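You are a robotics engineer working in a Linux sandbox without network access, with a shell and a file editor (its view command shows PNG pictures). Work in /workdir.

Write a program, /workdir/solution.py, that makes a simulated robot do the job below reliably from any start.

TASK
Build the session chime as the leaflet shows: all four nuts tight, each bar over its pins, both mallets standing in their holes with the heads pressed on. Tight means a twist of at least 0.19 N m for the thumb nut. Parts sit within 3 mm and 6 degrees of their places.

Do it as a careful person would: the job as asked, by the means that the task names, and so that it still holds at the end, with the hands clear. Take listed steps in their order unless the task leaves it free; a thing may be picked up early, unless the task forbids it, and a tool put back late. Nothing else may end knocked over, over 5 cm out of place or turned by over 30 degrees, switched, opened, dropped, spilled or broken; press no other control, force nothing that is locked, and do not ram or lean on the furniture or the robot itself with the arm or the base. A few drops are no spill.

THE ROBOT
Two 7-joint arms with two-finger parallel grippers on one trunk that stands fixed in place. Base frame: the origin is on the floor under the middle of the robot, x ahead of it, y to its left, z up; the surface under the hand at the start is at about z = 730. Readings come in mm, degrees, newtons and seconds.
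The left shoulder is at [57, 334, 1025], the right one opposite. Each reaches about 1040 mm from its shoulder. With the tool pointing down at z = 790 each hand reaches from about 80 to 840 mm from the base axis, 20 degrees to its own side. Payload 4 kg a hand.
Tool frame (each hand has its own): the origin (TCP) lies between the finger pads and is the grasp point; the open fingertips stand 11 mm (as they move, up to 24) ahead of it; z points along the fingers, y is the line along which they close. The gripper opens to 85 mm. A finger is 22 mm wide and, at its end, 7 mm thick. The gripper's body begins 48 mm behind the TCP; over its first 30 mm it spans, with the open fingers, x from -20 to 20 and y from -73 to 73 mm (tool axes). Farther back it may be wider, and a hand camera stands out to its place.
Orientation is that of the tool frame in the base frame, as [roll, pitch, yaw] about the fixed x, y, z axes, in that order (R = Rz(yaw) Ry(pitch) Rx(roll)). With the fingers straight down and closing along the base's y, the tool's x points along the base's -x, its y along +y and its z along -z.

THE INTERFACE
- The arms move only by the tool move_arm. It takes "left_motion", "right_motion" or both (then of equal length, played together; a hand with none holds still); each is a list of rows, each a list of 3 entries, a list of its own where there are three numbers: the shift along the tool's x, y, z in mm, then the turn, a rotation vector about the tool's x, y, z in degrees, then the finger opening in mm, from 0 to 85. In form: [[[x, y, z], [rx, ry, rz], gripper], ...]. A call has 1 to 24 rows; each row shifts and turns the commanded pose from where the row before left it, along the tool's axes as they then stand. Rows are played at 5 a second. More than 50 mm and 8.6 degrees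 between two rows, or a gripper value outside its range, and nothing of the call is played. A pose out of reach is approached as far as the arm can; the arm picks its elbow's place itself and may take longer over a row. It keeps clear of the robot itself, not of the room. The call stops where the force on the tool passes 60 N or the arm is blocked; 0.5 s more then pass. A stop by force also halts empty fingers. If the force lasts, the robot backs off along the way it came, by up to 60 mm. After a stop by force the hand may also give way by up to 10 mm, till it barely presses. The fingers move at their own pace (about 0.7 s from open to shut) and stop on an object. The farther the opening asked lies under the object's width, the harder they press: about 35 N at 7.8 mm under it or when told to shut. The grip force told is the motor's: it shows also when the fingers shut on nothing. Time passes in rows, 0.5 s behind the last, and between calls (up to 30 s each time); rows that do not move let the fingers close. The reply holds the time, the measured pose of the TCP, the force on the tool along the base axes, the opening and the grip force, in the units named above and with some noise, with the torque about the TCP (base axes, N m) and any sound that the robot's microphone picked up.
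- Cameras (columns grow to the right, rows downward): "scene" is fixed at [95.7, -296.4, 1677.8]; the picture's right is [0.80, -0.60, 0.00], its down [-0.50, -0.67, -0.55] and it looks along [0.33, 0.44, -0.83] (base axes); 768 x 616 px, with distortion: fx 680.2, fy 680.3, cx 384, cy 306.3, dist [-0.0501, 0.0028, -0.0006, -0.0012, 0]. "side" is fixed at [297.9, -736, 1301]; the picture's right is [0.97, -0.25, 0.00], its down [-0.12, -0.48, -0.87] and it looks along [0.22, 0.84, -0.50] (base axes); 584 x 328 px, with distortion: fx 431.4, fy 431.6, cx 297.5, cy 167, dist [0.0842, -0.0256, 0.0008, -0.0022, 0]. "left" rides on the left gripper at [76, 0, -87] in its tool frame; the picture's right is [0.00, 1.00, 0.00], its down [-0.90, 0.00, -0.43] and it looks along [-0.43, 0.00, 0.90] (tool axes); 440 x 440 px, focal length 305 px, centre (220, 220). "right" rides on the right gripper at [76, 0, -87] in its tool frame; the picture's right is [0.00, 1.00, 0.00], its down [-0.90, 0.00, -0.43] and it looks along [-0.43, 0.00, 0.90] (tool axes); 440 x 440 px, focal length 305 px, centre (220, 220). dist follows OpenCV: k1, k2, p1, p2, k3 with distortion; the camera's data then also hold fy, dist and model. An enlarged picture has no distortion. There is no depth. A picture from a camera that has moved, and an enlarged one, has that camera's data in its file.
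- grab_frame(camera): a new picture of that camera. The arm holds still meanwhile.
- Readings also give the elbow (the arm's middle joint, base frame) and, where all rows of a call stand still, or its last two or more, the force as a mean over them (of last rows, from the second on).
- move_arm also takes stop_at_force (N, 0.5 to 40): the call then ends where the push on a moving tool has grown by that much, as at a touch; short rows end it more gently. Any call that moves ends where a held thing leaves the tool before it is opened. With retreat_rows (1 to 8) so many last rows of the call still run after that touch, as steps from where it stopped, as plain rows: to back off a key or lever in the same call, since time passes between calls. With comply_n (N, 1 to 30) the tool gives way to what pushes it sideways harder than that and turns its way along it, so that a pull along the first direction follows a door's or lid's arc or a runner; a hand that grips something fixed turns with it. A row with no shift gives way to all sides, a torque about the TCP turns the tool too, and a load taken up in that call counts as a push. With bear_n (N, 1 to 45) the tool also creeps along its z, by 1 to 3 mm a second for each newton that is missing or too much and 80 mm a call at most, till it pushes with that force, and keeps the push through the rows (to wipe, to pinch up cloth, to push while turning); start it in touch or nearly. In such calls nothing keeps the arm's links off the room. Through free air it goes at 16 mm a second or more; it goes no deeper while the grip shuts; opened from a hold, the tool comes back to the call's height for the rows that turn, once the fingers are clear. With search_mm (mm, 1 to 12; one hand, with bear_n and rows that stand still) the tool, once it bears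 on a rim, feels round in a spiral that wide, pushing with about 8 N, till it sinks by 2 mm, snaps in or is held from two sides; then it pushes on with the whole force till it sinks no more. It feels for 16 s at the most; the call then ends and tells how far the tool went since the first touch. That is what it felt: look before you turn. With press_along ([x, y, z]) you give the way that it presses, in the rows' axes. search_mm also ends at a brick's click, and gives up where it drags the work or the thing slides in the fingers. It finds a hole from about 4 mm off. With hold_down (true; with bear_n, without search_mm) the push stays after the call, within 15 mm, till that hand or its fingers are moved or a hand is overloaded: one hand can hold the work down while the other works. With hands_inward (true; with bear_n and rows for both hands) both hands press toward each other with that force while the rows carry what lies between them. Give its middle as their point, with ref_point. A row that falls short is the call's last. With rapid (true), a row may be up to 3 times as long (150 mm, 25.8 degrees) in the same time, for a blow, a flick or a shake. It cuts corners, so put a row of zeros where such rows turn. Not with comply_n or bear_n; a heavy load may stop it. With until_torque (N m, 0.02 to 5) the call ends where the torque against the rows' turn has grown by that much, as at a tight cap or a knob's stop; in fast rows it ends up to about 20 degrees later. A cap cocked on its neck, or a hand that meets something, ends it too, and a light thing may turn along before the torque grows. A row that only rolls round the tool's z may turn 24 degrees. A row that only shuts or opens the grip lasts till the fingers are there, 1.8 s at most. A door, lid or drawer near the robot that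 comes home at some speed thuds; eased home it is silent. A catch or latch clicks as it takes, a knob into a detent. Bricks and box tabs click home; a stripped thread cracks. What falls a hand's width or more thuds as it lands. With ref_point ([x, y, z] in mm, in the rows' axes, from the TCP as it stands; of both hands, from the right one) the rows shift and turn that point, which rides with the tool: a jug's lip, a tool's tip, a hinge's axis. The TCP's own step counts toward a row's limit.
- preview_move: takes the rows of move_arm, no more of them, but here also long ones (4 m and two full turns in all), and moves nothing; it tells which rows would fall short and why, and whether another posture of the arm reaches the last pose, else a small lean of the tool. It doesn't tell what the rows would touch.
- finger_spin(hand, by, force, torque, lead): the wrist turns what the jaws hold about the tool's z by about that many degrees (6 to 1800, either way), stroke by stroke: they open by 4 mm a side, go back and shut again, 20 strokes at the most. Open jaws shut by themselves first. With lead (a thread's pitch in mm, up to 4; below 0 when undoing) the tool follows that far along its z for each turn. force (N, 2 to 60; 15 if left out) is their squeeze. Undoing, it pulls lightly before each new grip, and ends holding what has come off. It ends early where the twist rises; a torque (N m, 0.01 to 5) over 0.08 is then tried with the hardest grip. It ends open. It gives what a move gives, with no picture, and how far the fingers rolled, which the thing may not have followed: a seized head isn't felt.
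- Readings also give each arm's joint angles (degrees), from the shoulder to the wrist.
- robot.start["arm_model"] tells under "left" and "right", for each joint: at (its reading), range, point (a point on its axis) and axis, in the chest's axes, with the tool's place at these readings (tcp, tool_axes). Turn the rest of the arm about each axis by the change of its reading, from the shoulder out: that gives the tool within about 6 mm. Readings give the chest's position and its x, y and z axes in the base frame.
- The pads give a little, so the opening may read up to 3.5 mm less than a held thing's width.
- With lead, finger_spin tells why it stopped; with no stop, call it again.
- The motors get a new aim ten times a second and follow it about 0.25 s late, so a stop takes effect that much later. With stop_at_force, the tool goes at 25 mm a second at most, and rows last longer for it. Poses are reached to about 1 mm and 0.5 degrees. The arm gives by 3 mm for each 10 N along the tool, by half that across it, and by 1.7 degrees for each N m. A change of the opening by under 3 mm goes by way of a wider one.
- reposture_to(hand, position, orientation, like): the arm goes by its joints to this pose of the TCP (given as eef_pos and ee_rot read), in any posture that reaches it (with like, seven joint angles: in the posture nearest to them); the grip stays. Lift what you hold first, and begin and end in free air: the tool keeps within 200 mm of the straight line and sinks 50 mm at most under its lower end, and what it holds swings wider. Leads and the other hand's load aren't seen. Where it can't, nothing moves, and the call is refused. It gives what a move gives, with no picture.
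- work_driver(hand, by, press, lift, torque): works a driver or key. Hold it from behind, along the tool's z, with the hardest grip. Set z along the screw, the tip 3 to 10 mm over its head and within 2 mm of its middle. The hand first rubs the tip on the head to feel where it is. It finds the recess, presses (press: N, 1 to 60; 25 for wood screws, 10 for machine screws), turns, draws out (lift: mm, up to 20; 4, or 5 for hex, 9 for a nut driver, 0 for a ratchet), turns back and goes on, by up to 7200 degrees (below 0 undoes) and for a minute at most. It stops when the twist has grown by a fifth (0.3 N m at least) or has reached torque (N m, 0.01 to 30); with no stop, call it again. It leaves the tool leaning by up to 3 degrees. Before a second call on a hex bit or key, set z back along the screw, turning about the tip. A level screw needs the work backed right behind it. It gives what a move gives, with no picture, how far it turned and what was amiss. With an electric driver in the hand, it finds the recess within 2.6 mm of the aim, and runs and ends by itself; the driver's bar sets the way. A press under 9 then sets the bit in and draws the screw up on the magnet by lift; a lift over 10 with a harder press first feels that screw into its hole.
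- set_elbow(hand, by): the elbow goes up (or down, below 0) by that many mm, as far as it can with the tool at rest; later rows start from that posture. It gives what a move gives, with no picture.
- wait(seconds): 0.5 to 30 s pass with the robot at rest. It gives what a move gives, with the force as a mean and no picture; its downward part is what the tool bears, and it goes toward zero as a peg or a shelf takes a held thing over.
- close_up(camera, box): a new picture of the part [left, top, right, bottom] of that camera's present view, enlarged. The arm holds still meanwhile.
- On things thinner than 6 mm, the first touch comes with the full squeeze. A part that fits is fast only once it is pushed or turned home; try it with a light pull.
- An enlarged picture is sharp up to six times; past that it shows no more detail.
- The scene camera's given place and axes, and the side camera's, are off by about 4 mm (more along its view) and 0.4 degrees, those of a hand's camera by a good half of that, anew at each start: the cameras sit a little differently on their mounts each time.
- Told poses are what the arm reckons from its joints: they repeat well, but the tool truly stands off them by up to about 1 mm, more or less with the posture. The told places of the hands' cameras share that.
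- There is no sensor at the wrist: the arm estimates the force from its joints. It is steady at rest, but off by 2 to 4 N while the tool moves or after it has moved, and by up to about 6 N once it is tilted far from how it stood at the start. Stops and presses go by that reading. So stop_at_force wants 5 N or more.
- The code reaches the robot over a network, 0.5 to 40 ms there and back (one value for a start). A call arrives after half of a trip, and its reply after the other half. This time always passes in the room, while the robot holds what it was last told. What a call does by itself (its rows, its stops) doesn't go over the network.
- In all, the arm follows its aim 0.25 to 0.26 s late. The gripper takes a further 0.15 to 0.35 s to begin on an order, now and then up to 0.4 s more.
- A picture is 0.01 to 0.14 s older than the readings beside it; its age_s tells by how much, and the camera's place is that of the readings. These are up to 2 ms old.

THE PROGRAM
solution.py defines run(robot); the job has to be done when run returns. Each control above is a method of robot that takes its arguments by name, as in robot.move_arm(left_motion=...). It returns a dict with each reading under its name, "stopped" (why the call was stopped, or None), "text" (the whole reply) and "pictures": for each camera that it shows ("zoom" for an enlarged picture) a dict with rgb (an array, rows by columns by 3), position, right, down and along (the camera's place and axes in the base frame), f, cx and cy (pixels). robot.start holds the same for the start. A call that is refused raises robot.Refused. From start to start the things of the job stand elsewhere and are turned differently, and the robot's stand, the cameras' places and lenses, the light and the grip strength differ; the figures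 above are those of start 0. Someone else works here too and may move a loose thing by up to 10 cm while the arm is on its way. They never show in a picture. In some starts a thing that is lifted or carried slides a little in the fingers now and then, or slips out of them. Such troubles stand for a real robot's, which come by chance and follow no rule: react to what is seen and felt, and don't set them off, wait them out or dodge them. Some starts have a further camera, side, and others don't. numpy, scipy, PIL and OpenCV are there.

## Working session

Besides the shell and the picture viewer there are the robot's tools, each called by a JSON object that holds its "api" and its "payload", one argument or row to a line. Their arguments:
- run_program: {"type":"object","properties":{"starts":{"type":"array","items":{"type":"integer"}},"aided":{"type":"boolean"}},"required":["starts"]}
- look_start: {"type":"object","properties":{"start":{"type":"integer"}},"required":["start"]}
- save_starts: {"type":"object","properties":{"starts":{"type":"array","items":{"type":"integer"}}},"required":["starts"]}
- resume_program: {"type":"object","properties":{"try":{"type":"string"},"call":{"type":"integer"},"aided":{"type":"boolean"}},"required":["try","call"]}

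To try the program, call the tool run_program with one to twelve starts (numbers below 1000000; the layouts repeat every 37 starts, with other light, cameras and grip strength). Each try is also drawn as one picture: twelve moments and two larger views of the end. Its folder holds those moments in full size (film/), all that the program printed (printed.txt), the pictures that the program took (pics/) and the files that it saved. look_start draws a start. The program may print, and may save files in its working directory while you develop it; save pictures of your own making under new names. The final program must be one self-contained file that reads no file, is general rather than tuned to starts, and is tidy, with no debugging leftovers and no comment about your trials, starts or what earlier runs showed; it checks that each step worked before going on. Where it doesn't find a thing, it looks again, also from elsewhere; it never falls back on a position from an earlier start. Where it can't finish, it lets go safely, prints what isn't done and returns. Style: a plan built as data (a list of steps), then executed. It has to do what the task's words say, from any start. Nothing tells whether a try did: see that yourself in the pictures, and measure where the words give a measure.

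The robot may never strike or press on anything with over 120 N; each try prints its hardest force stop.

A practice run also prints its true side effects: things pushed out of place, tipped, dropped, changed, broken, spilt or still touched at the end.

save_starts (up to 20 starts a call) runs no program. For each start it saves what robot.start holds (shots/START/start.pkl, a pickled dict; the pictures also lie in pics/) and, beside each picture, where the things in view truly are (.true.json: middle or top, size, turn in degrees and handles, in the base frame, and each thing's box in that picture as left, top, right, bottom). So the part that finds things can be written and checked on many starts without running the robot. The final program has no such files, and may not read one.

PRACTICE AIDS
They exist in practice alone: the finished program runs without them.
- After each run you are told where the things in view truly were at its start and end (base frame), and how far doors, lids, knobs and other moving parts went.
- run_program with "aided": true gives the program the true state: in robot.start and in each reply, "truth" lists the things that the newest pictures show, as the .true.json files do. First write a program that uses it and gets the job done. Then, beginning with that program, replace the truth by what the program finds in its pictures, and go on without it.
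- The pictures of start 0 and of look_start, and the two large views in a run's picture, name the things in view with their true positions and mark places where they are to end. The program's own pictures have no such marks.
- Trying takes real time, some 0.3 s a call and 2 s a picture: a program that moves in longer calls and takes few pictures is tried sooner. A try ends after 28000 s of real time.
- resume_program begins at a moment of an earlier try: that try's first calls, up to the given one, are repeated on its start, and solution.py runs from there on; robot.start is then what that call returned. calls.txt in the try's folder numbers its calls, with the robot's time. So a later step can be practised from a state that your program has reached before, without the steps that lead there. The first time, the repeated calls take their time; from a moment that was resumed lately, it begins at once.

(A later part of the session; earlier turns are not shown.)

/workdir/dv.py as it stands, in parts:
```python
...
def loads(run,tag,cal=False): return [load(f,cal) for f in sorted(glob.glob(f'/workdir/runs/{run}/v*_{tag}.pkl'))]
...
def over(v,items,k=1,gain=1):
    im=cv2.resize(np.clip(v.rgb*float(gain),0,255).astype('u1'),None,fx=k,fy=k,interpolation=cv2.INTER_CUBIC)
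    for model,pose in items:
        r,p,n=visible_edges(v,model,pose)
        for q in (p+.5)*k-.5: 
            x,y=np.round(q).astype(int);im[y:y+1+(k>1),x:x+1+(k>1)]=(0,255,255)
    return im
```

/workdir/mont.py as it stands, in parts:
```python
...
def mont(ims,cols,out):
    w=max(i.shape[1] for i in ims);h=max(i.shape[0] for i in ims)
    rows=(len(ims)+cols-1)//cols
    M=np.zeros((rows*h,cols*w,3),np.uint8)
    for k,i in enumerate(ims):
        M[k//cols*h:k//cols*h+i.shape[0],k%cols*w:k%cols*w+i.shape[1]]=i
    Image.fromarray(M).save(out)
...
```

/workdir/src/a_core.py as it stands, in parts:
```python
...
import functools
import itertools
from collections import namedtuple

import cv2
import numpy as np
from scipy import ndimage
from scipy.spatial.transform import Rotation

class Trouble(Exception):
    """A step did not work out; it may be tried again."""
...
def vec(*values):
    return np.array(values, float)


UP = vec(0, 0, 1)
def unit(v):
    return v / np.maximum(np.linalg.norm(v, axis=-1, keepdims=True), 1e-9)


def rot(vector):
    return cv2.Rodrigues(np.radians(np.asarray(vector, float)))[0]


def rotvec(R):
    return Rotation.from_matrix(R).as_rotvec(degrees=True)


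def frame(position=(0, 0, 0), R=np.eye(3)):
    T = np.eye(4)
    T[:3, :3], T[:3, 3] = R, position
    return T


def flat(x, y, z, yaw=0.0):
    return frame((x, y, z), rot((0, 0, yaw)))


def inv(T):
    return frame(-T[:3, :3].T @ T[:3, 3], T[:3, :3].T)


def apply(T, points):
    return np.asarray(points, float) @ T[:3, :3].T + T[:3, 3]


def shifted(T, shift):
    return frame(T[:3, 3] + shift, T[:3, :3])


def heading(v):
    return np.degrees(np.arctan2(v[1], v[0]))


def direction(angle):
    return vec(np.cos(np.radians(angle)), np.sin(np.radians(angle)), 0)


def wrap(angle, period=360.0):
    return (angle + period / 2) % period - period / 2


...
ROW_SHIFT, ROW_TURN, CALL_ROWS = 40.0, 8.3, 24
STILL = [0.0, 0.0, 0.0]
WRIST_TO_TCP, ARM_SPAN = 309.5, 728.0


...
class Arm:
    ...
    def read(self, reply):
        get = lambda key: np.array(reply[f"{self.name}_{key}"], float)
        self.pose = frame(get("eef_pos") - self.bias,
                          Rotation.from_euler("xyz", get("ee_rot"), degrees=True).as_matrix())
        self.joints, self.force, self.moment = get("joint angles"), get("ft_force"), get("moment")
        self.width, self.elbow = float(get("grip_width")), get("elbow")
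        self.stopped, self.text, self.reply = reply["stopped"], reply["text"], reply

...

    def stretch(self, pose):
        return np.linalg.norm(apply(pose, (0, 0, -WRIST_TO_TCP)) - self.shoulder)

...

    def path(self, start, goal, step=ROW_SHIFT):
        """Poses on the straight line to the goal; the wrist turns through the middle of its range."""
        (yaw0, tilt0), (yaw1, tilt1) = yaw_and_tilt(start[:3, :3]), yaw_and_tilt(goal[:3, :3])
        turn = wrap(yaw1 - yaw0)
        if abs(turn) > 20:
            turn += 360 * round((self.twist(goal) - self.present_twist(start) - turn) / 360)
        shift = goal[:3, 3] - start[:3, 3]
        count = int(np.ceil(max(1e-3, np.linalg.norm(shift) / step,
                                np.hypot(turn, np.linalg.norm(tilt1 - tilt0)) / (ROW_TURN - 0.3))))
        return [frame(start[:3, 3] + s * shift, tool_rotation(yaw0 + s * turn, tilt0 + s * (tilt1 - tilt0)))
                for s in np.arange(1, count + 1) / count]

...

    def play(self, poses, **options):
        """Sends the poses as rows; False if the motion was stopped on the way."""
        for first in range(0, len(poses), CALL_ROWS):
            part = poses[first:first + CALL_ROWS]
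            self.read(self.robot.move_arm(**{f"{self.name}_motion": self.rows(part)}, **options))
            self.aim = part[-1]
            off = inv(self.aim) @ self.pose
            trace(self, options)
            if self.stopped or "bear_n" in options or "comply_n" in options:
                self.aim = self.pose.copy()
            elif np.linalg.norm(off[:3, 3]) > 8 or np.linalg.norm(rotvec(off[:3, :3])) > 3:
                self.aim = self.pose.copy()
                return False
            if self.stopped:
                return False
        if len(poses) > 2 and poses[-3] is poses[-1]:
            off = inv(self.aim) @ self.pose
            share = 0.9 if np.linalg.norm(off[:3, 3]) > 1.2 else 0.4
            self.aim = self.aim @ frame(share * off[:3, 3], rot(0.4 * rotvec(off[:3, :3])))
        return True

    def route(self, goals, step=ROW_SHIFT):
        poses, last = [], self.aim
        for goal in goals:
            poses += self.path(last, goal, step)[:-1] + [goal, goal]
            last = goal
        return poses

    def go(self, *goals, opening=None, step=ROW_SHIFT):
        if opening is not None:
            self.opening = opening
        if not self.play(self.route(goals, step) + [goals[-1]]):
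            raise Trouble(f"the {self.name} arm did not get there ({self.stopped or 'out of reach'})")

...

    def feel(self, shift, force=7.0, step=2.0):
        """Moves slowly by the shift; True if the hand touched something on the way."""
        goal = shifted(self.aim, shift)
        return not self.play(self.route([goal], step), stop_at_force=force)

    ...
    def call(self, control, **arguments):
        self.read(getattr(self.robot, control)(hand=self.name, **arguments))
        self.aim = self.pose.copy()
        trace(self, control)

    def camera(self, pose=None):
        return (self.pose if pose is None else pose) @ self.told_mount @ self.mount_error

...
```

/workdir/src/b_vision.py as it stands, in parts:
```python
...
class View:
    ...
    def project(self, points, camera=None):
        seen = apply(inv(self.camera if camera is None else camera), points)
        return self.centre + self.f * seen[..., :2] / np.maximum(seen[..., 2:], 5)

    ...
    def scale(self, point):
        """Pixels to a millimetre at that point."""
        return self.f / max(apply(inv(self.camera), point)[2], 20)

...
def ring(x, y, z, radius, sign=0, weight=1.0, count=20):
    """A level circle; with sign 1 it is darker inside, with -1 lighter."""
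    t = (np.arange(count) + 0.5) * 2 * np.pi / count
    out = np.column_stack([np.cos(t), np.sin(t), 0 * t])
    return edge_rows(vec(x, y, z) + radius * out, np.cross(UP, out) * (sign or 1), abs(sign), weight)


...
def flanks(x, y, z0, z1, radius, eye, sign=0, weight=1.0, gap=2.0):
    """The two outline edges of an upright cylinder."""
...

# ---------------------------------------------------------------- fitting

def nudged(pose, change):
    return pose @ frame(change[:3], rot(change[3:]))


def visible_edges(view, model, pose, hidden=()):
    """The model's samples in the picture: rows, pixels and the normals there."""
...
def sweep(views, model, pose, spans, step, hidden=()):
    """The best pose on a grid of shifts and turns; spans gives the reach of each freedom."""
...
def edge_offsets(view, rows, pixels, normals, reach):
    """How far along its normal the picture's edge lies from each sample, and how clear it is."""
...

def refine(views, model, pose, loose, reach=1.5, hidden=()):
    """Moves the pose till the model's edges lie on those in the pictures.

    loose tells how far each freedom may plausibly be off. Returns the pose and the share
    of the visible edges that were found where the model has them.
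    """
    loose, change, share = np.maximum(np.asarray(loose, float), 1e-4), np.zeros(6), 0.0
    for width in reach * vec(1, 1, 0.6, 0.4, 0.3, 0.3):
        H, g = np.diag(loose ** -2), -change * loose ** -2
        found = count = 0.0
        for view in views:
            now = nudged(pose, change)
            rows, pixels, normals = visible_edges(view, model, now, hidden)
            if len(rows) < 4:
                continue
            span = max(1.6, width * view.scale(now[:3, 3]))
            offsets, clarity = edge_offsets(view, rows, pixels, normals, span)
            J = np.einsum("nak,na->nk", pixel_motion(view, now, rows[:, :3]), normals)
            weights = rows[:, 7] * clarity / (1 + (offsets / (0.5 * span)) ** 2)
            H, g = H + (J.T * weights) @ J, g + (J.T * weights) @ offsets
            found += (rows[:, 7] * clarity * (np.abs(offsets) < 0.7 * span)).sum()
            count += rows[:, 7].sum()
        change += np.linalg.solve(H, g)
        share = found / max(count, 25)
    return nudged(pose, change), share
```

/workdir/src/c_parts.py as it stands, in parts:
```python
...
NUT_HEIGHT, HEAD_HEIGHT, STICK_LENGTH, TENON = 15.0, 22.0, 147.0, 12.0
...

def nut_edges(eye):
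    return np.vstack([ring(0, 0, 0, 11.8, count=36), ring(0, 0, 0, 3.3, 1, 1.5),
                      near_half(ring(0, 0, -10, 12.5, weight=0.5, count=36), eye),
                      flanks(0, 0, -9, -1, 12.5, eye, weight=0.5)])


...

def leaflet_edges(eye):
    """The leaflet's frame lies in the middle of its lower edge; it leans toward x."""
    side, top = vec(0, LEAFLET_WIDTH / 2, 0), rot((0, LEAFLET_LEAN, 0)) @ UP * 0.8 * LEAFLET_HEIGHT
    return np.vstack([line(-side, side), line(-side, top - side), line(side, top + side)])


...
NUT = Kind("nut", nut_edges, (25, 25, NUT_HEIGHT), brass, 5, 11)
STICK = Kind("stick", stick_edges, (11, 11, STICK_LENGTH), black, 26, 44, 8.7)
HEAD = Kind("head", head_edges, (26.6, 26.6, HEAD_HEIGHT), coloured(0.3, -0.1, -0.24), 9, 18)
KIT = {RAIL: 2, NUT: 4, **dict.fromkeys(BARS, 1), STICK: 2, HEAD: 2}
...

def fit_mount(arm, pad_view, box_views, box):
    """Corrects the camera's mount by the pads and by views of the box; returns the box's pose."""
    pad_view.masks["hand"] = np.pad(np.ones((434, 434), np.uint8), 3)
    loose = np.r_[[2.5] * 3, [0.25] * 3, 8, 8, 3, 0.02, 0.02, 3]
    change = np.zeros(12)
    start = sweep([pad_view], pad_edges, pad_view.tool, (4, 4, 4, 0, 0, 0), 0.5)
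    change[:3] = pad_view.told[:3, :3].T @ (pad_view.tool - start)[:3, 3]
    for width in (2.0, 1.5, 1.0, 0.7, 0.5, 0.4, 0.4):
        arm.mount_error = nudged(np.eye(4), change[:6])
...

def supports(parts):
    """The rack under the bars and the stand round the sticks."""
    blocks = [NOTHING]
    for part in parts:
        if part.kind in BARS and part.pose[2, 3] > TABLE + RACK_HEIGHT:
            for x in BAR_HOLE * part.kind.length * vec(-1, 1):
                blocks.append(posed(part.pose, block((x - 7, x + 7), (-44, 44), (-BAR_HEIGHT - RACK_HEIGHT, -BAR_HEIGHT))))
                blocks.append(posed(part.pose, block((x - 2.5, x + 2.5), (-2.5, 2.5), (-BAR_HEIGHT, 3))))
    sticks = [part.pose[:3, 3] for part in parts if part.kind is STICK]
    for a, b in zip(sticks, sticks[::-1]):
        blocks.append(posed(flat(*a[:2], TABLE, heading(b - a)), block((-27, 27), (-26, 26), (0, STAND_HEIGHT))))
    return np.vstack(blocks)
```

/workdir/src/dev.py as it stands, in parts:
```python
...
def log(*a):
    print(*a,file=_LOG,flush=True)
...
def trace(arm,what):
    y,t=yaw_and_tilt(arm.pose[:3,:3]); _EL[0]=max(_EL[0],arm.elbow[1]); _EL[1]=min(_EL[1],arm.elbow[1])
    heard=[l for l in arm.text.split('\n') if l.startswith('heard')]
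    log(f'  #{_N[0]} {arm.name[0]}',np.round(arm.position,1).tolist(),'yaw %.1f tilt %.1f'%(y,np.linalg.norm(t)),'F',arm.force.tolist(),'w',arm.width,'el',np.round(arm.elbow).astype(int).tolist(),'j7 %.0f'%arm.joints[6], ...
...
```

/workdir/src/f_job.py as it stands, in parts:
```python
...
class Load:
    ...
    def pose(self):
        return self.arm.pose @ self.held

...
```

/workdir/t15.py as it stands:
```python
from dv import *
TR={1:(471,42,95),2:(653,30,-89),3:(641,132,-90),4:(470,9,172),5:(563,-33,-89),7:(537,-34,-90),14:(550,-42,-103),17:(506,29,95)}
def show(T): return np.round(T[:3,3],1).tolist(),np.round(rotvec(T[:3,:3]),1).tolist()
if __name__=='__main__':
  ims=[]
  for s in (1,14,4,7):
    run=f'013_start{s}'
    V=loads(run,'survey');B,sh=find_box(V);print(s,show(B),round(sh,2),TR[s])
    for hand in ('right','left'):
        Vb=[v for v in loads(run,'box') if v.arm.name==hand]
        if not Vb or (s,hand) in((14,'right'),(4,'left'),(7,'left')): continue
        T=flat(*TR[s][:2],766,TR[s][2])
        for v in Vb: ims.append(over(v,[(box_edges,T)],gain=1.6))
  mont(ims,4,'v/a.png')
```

View /workdir/v/a.png

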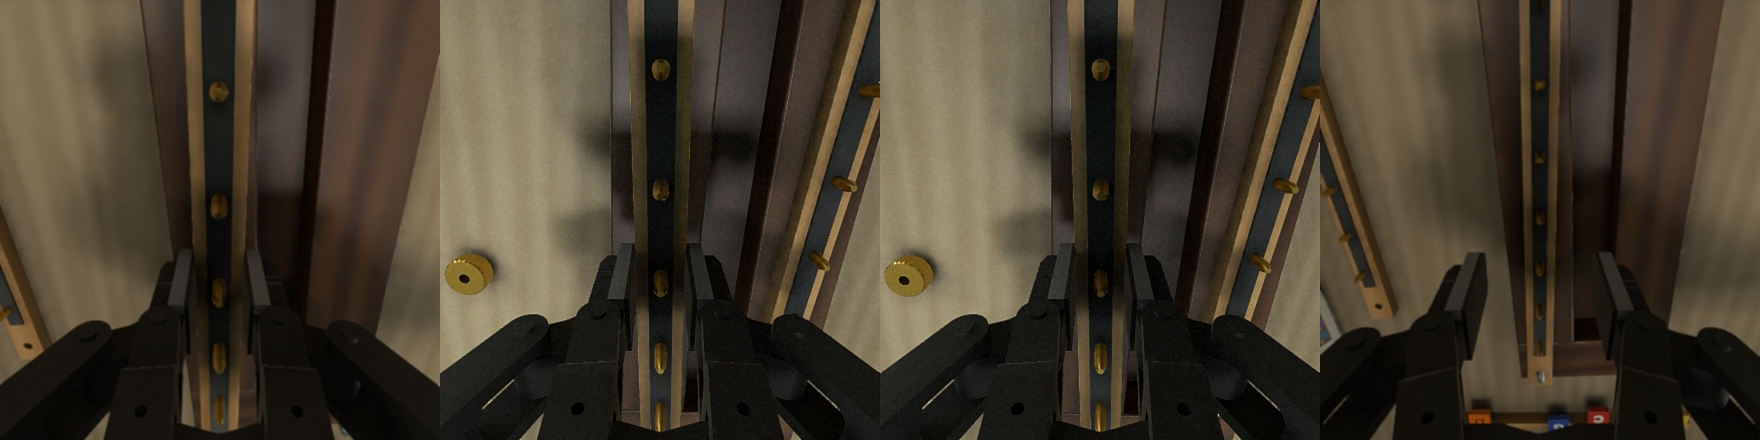

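```bash
cd /workdir && cp -r src src_v1 && python3 - <<'E'
p='src/a_core.py'; s=open(p).read()
a=s.index("    def stretch(self, pose):"); b=s.index("    def path(self, start, goal")
s=s[:a]+'''    def posture(self, pose):
        """How the arm stands at the pose with its elbow up."""
        wrist = pose[:3, 3] - WRIST_TO_TCP * pose[:3, 2] - self.shoulder
        stretch, out = math.hypot(*wrist), direction(heading(wrist))
        spread = (UPPER_ARM ** 2 + stretch ** 2 - FOREARM ** 2) / (2 * UPPER_ARM * stretch)
        rise = math.asin(wrist[2] / stretch) + math.acos(min(spread, 1))
        elbow = UPPER_ARM * (math.cos(rise) * out + math.sin(rise) * UP)
        x, y, z = (wrist - elbow) @ pose[:3, :3]
        hinge = vec(y, -x, 0) * np.sign(vec(y, -x, 0) @ (vec(-out[1], out[0], 0) @ pose[:3, :3]))
        return Posture(stretch, math.degrees(rise), math.degrees(math.atan2(math.hypot(x, y), z)),
                       math.degrees(math.atan2(hinge[0], -hinge[1])), self.shoulder + elbow)

    def reaches(self, pose, margin=0.0):
        posture = self.posture(pose)
        return NEAREST < posture.stretch < ARM_SPAN - margin and posture.rise < STEEPEST and posture.bend < 110

    def azimuth(self, point):
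        return heading(point - self.shoulder)

    def twist(self, pose):
        return self.posture(pose).twist

    def present_twist(self, pose):
        """The twist at a pose on the present way, which may lie past half a turn."""
        if abs(wrap(self.twist(pose) - self.twist(self.pose))) > 20:
            return self.twist(pose)
        by_joint = -self.side * self.joints[6]
        return by_joint + wrap(self.twist(pose) - by_joint)

'''+s[b:]
a=s.index("    def play(self, poses"); b=s.index("    def route(self")
s=s[:a]+'''    def play(self, poses, **options):
        """Sends the poses as rows; False if the motion was stopped on the way."""
        for first in range(0, len(poses), CALL_ROWS):
            part = poses[first:first + CALL_ROWS]
            self.read(self.robot.move_arm(**{f"{self.name}_motion": self.rows(part)}, **options))
            reset = self.stopped or "commanded pose" in self.text or "bear_n" in options
            self.aim = self.pose.copy() if reset else part[-1]
            trace(self, options)
            if self.stopped:
                return False
        return True

'''+s[b:]
a=s.index("    def go(self"); b=s.index("    def feel(self")
s=s[:a]+'''    def come_to(self, poses):
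        """Plays the poses in free air and lets the hand come to rest at the last."""
        arrived = self.play(poses + [poses[-1]])
        off = inv(poses[-1]) @ self.pose
        distance, turn = np.linalg.norm(off[:3, 3]), rotvec(off[:3, :3])
        if not arrived or distance > 8 or np.linalg.norm(turn) > 3:
            log("SHORT", self.text)  # dev
            raise Trouble(f"the {self.name} arm did not get there ({self.stopped or 'out of reach'})")
        self.aim = self.aim @ frame((0.9 if distance > 1.2 else 0.4) * off[:3, 3], rot(0.4 * turn))

    def go(self, *goals, opening=None, step=ROW_SHIFT):
        if opening is not None:
            self.opening = opening
        self.come_to(self.route(goals, step))

    def settle(self, goal, points, tolerance=0.45):
        """Goes to the goal and corrects till the points, given in the tool's frame, stand over their places."""
        self.go(goal, step=15)
        for attempt in range(6):
            miss = (apply(goal, points) - apply(self.pose, points))
            turn = rotvec(goal[:3, :3] @ self.pose[:3, :3].T)
            askew = attempt < 3 and abs(turn[2]) > 0.3 and np.linalg.norm(miss[0, :2] - miss[-1, :2]) > 2 * tolerance
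            if np.linalg.norm(miss.mean(0)[:2]) < tolerance and not askew:
                return
            aim = frame(self.aim[:3, 3] + 0.8 * miss.mean(0), rot(0.8 * turn[2] * askew * UP) @ self.aim[:3, :3])
            self.come_to([shifted(aim, 2 * UP), aim, aim])

'''+s[b:]
s=s.replace('''    def camera(self, pose=None):''','''    def raise_elbow(self):
        top = self.posture(self.pose).elbow
        if np.linalg.norm(top - self.elbow) > 70:
            self.call("set_elbow", by=float(top[2] - self.elbow[2] + 10))

    def reposture(self, pose):
        """Goes to the pose by the joints, into the posture with the elbow up and the wrist unwound."""
        angles = Rotation.from_matrix(pose[:3, :3]).as_euler("xyz", degrees=True)
        self.call("reposture_to", position=(pose[:3, 3] + self.bias).tolist(), orientation=angles.tolist(),
                  like=[0, 20, 0, 80, 0, 80, 0])

    def camera(self, pose=None):''')
s=s.replace('''WRIST_TO_TCP, ARM_SPAN = 309.5, 728.0
''','''UPPER_ARM, FOREARM, WRIST_TO_TCP = 421.0, 314.5, 309.5
NEAREST, ARM_SPAN, STEEPEST = 265.0, 728.0, 82.0

# stretch: from shoulder to wrist. rise: of the upper arm. bend and twist: of the last two joints.
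Posture = namedtuple("Posture", "stretch rise bend twist elbow")
''').replace('STILL = [0.0, 0.0, 0.0]\n','').replace("import itertools\n","import itertools\nimport math\n")
s=s.replace("    return np.degrees(np.arctan2(v[1], v[0]))","    return math.degrees(math.atan2(v[1], v[0]))")
s=s.replace("    return vec(np.cos(np.radians(angle)), np.sin(np.radians(angle)), 0)","    return vec(math.cos(math.radians(angle)), math.sin(math.radians(angle)), 0)")
s=s.replace("from scipy import ndimage\n","from scipy import ndimage, optimize\n")
open(p,'w').write(s)

p='src/b_vision.py'; s=open(p).read()
s=s.replace('''def refine(views, model, pose, loose, reach=1.5, hidden=()):
    """Moves the pose till the model's edges lie on those in the pictures.

    loose tells how far each freedom may plausibly be off. Returns the pose and the share
    of the visible edges that were found where the model has them.
    """
    loose, change, share = np.maximum(np.asarray(loose, float), 1e-4), np.zeros(6), 0.0
''','''def refine(views, model, pose, loose, reach=1.5, hidden=(), start=None):
    """Moves the pose, from the start if one is given, till the model's edges lie on those in the pictures.

    loose tells how far each freedom may plausibly be off. Returns the pose and the share
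    of the visible edges that were found where the model has them.
    """
    loose, share = np.maximum(np.asarray(loose, float), 1e-4), 0.0
    lead = np.eye(4) if start is None else inv(pose) @ start
    change = np.r_[lead[:3, 3], rotvec(lead[:3, :3])]
''')
s=s.replace('''# ---------------------------------------------------------------- fitting
''','''def lathed(drums, rings):
    """The model of a turned part. drums: radius, bottom, top and the weight of the flanks."""
    rings, (radii, bottoms, tops, _) = np.vstack(rings), np.array(drums, float).T

    def edges(eye):
        rows = np.vstack([rings] + [flanks(0, 0, low + 1, high - 1, radius, eye, 0, weight, max(1.5, (high - low) / 20))
                                    for radius, low, high, weight in drums])
        way = rows[:, None, :3] + unit(eye - rows[:, None, :3]) * vec(1.5, 3, 6, 9, 13, 18)[:, None]
        radius, z = np.hypot(way[..., :1], way[..., 1:2]), way[..., 2:]
        return rows[~((radius < radii - 0.2) & (z > bottoms) & (z < tops)).any((1, 2))]
    return edges


def turned(model, pose):
    """The model as seen from the frame in which it has that pose."""
    def edges(eye):
        rows = model(apply(inv(pose), eye)).copy()
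        rows[:, :3], rows[:, 3:6] = apply(pose, rows[:, :3]), rows[:, 3:6] @ pose[:3, :3].T
        return rows
    return edges


# ---------------------------------------------------------------- fitting
''')
s+='''

def fit(views, model, pose, spans, step, loose, hidden=()):
    return refine(views, model, pose, loose, 1.5 * step, hidden, sweep(views, model, pose, spans, step, hidden))
'''
open(p,'w').write(s)

p='src/c_parts.py'; s=open(p).read()
a=s.index("def fit_mount("); b=s.index("def supports(")
s=s[:a]+'''def traced(view, model, pose):
    """The model's edge points, with the pixels, normals and weights that the picture gives for them."""
    rows, pixels, normals = visible_edges(view, model, pose)
    span = max(1.6, 0.4 * view.scale(apply(pose, rows[:, :3].mean(0))))
    offsets, clarity = edge_offsets(view, rows, pixels, normals, span)
    weights = rows[:, 7] * clarity / (1 + (2 * offsets / span) ** 2)
    return rows[:, :3], pixels + offsets[:, None] * normals, normals, np.sqrt(weights)


def fit_mount(arm, pad_view, box_views, box):
    """Corrects the camera's mount by the pads and by pairs of a view and the box's pose in it.

    Returns the box's pose that agrees with them all.
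    """
    pad_view.masks["hand"] = np.pad(np.ones((434, 434), np.uint8), 3)
    pads, _ = fit([pad_view], pad_edges, pad_view.tool, (5, 5, 5, 0, 0, 0), 0.5, (3, 3, 3, 0.3, 0.3, 0.3))
    sights = [(pad_view, traced(pad_view, pad_edges, pads))]
    sights += [(view, traced(view, box_edges, pose)) for view, pose in box_views]
    # The unknowns: the mount, the box, and for each picture how far the arm stood off its reading.
    loose = np.array([[2.5] * 3 + [0.25] * 3, [20, 20, 1.5, 0.02, 0.02, 5], [0.1] * 3 + [0.01] * 3]
                     + [[0.3] * 3 + [0.05] * 3] * len(box_views))

    def misfit(unknowns):
        mount, shift, *wobbles = unknowns.reshape(-1, 6) * loose
        errors = [unknowns]
        for (view, (points, pixels, normals, weights)), wobble in zip(sights, wobbles):
            points = apply(view.tool if view is pad_view else nudged(box, shift), points)
            seen = view.project(points, nudged(view.told, mount + wobble))
            errors.append(weights * ((seen - pixels) * normals).sum(1))
        return np.concatenate(errors)

    mount, shift = (optimize.least_squares(misfit, np.zeros(loose.size), method="lm").x.reshape(-1, 6) * loose)[:2]
    arm.mount_error = nudged(np.eye(4), mount)
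    return nudged(box, shift)


'''+s[b:]
open(p,'w').write(s)
E
cat > t16.py <<'E'
from t15 import *
import time
TR[0]=(383,40,-102)
for run in ['012_start0']+[f'013_start{s}' for s in (1,2,3,4,5,7,14,17)]:
    s=int(run.split('start')[1])
    B0=flat(TR[s][0]+3,TR[s][1]-2,766,TR[s][2]+0.8)
    for hand in ('right','left'):
        Vb=[v for v in loads(run,'box') if v.arm.name==hand];P=[v for v in loads(run,'fing') if v.arm.name==hand]
        if not P: continue
        t=time.time()
        fits=[[fit([v],box_edges,B0@flat(0,0,0,flip),(10,10,0,0,0,0),1.5,(8,8,4,0.3,0.3,1.5)) for v in Vb] for flip in (0,180)]
        B=fit_mount(Vb[0].arm,P[0],[(v,f[0]) for v,f in zip(Vb,fits[0])],B0)
        sh=refine(Vb, box_edges, B, (1, 1, 1, 0, 0, 0.5))[1]
        print(s,hand[0],[[round(f[1],2) for f in F] for F in fits][0],round(max(f[1] for f in fits[1]),2),'%.2f'%sh,(B[:3,3]-(*TR[s][:2],766)).round(1),'%.2f'%heading(B[:,0]),show(Vb[0].arm.mount_error),'%.1fs'%(time.time()-t))
E
python3 t16.py | sed 's/np.float64//g'
```

```text
0 r [(0.86), (0.89), (0.93), (0.91)] 0.47 0.88 [ 0.5 -0.3 -0.1] -102.48 ([0.5, -1.2, 0.8], [0.1, 0.1, -0.2]) 0.8s
0 l [(0.85), (0.87), (0.87), (0.83)] 0.47 0.83 [ 0.7  0.3 -0.4] -102.43 ([-1.1, 0.8, 1.8], [-0.1, -0.0, -0.2]) 0.7s
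1 r [(0.67), (0.91), (0.82), (0.85)] 0.51 0.81 [-0.2  0.1 -1.2] 95.26 ([-1.9, 1.1, 1.3], [-0.2, 0.0, 0.1]) 0.7s
2 r [(0.93), (0.8), (0.84), (0.76)] 0.48 0.82 [-0.   0.1 -0.2] -88.78 ([-0.3, 0.7, -4.2], [-0.1, -0.0, 0.1]) 0.8s
2 l [(0.85), (0.76), (0.87), (0.83)] 0.5 0.81 [ 0.4  0.3 -0.6] -88.74 ([-0.3, -1.6, -0.7], [-0.1, 0.1, 0.0]) 0.7s
3 r [(0.93), (0.81), (0.87), (0.8)] 0.48 0.79 [0.8 0.6 0. ] -90.20 ([0.2, -3.1, 3.4], [-0.0, 0.0, 0.1]) 0.8s
4 r [(0.88), (0.93), (0.91), (0.93)] 0.57 0.89 [-0.4  1.   0.7] 172.09 ([1.5, 0.8, 3.0], [-0.2, 0.1, 0.0]) 0.7s
4 l [(0.88), (0.76), (0.9), (0.86)] 0.52 0.76 [-0.2  0.4 -0.4] 172.12 ([1.3, -0.2, 4.3], [-0.0, -0.0, 0.2]) 0.6s
5 r [(0.84), (0.8), (0.93), (0.81)] 0.39 0.84 [-0.5  0.  -0.3] -89.33 ([0.4, -0.4, -2.0], [-0.0, 0.0, 0.1]) 0.7s
5 l [(0.84), (0.78), (0.93), (0.79)] 0.45 0.80 [-0.   0.1 -0.6] -89.37 ([0.9, -1.5, 0.2], [-0.1, 0.1, 0.1]) 0.8s
7 r [(0.87), (0.8), (0.91), (0.77)] 0.48 0.78 [ 0.3 -0.1 -0.7] -90.28 ([0.1, 1.4, 3.6], [-0.1, -0.1, -0.0]) 0.7s
7 l [(0.81), (0.87), (0.83), (0.78)] 0.45 0.77 [ 0.3 -0.3 -0.3] -90.28 ([-0.1, -0.5, -0.7], [-0.1, 0.1, -0.1]) 0.7s
14 r [(0.88), (0.83), (0.87), (0.84)] 0.48 0.83 [-0.2  0.6  0.3] -102.75 ([3.4, 1.4, -0.1], [-0.0, -0.1, 0.1]) 0.7s
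14 l [(0.85), (0.88), (0.9), (0.83)] 0.51 0.76 [-0.3  0.2 -1.1] -102.75 ([1.3, -2.3, 0.3], [0.1, 0.0, -0.1]) 0.7s
17 r [(0.59), (0.84), (0.76), (0.79)] 0.42 0.73 [-0.1  0.5 -1. ] 94.86 ([-0.6, 0.1, 4.6], [0.1, -0.2, -0.0]) 0.7s
17 l [(0.77), (0.87), (0.76), (0.76)] 0.45 0.75 [ 0.1  0.5 -0.5] 94.89 ([0.7, 1.5, 0.3], [0.2, -0.1, -0.0]) 0.6s
```

```bash
cd /workdir && python3 - <<'E'
p='src/c_parts.py'; s=open(p).read()
a=s.index("def nut_edges("); b=s.index("def leaflet_edges(")
s=s[:a]+'''nut_edges = lathed([(12.5, -10, 0, 0.5), (7, -NUT_HEIGHT, -9, 0.5)],
                   [ring(0, 0, 0, 11.8, count=36), ring(0, 0, 0, 3.3, 1, 1.5), ring(0, 0, -10, 12.1, 0, 0.7, 36),
                    ring(0, 0, -NUT_HEIGHT, 7, count=24), ring(0, 0, -NUT_HEIGHT, 3.3, 0, 0.7)])
head_edges = lathed([(11.8, -HEAD_HEIGHT, 0, 0), (13.3, -16, -5, 0.6)],
                    [ring(0, 0, 0, 11.8, count=36), ring(0, 0, -15.3, 12.85, 0, 0.6, 36),
                     ring(0, 0, -HEAD_HEIGHT, 11.8, count=36), ring(0, 0, -HEAD_HEIGHT, 3.3, 1)])
stick_edges = lathed([(3, -TENON, -2, 1), (4.45, -74.4, -TENON, 1), (5.45, -STICK_LENGTH, -74.4, 1)],
                     [ring(0, 0, 0, 2.0, count=14), ring(0, 0, -TENON, 4.45, weight=0.5),
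                      ring(0, 0, -74.4, 5.45, count=24), ring(0, 0, -STICK_LENGTH, 5.0, count=24)])


'''+s[b:]
open(p,'w').write(s)
E
cat > t17.py <<'E'
from t15 import *
K={k.name:k for k in KIT}
ims=[]
def one(v,kind,pose,spans=(2,2,0,0,0,0),loose=(2,2,2,1,1,0)):
    p,sh=fit([v],kind.edges,pose,spans,1.0,loose);print(os.path.basename(v.file),kind.name,'%.2f'%sh,show(inv(pose)@p));ims.append(over(v,[(kind.edges,p)],gain=1.3))
S=[v for v in loads('013_start2','sight',True)];H=loads('013_start2','held',True)
for v in [v for v in S if v.extra[0]=='head'][0:6]: one(v,HEAD,v.extra[1])
for v in [v for v in H if v.extra[0]=='head'][1:3]: one(v,HEAD,v.tool@v.extra[1])
for v in [v for v in H if v.extra[0]=='stick'][:2]: one(v,STICK,v.tool@v.extra[1])
S=loads('012_start0','sight',True)
for v in (S[-9],S[-5]):
    one(v,NUT,v.extra[1]@frame((0,0,-15),rot((180,0,0))))
mont(ims,4,'v/a.png')
E
python3 t17.py
```

```text
v0357_sight.pkl head 0.62 ([0.3, 0.1, 0.9], [-1.5, 0.6, -0.0])
v0359_sight.pkl head 0.66 ([-0.4, -0.3, -0.6], [0.0, 0.1, 0.0])
v0362_sight.pkl head 0.62 ([0.2, 0.0, -0.6], [0.0, 0.1, 0.0])
v0375_sight.pkl head 0.77 ([1.4, -0.5, 8.4], [-0.3, 0.8, -0.0])
v0377_sight.pkl head 0.80 ([0.7, -0.1, -0.5], [0.2, 0.2, 0.0])
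v0380_sight.pkl head 0.84 ([-0.0, 0.1, -3.0], [0.0, -0.1, 0.0])
v0368_held.pkl head 0.48 ([0.4, -0.1, -0.4], [-0.1, 0.3, 0.0])
v0384_held.pkl head 0.84 ([0.2, 0.2, -1.9], [-0.2, -0.1, 0.0])
v0328_held.pkl stick 0.89 ([0.3, 0.3, -1.6], [0.1, 0.1, 0.0])
v0330_held.pkl stick 0.89 ([-0.2, 0.0, 0.2], [-0.0, -0.2, 0.0])
v0173_sight.pkl nut 0.71 ([0.2, -0.5, -4.0], [-1.8, -0.3, -0.0])
v0196_sight.pkl nut 0.68 ([0.8, -0.7, -3.6], [-1.2, -0.9, -0.0])
```

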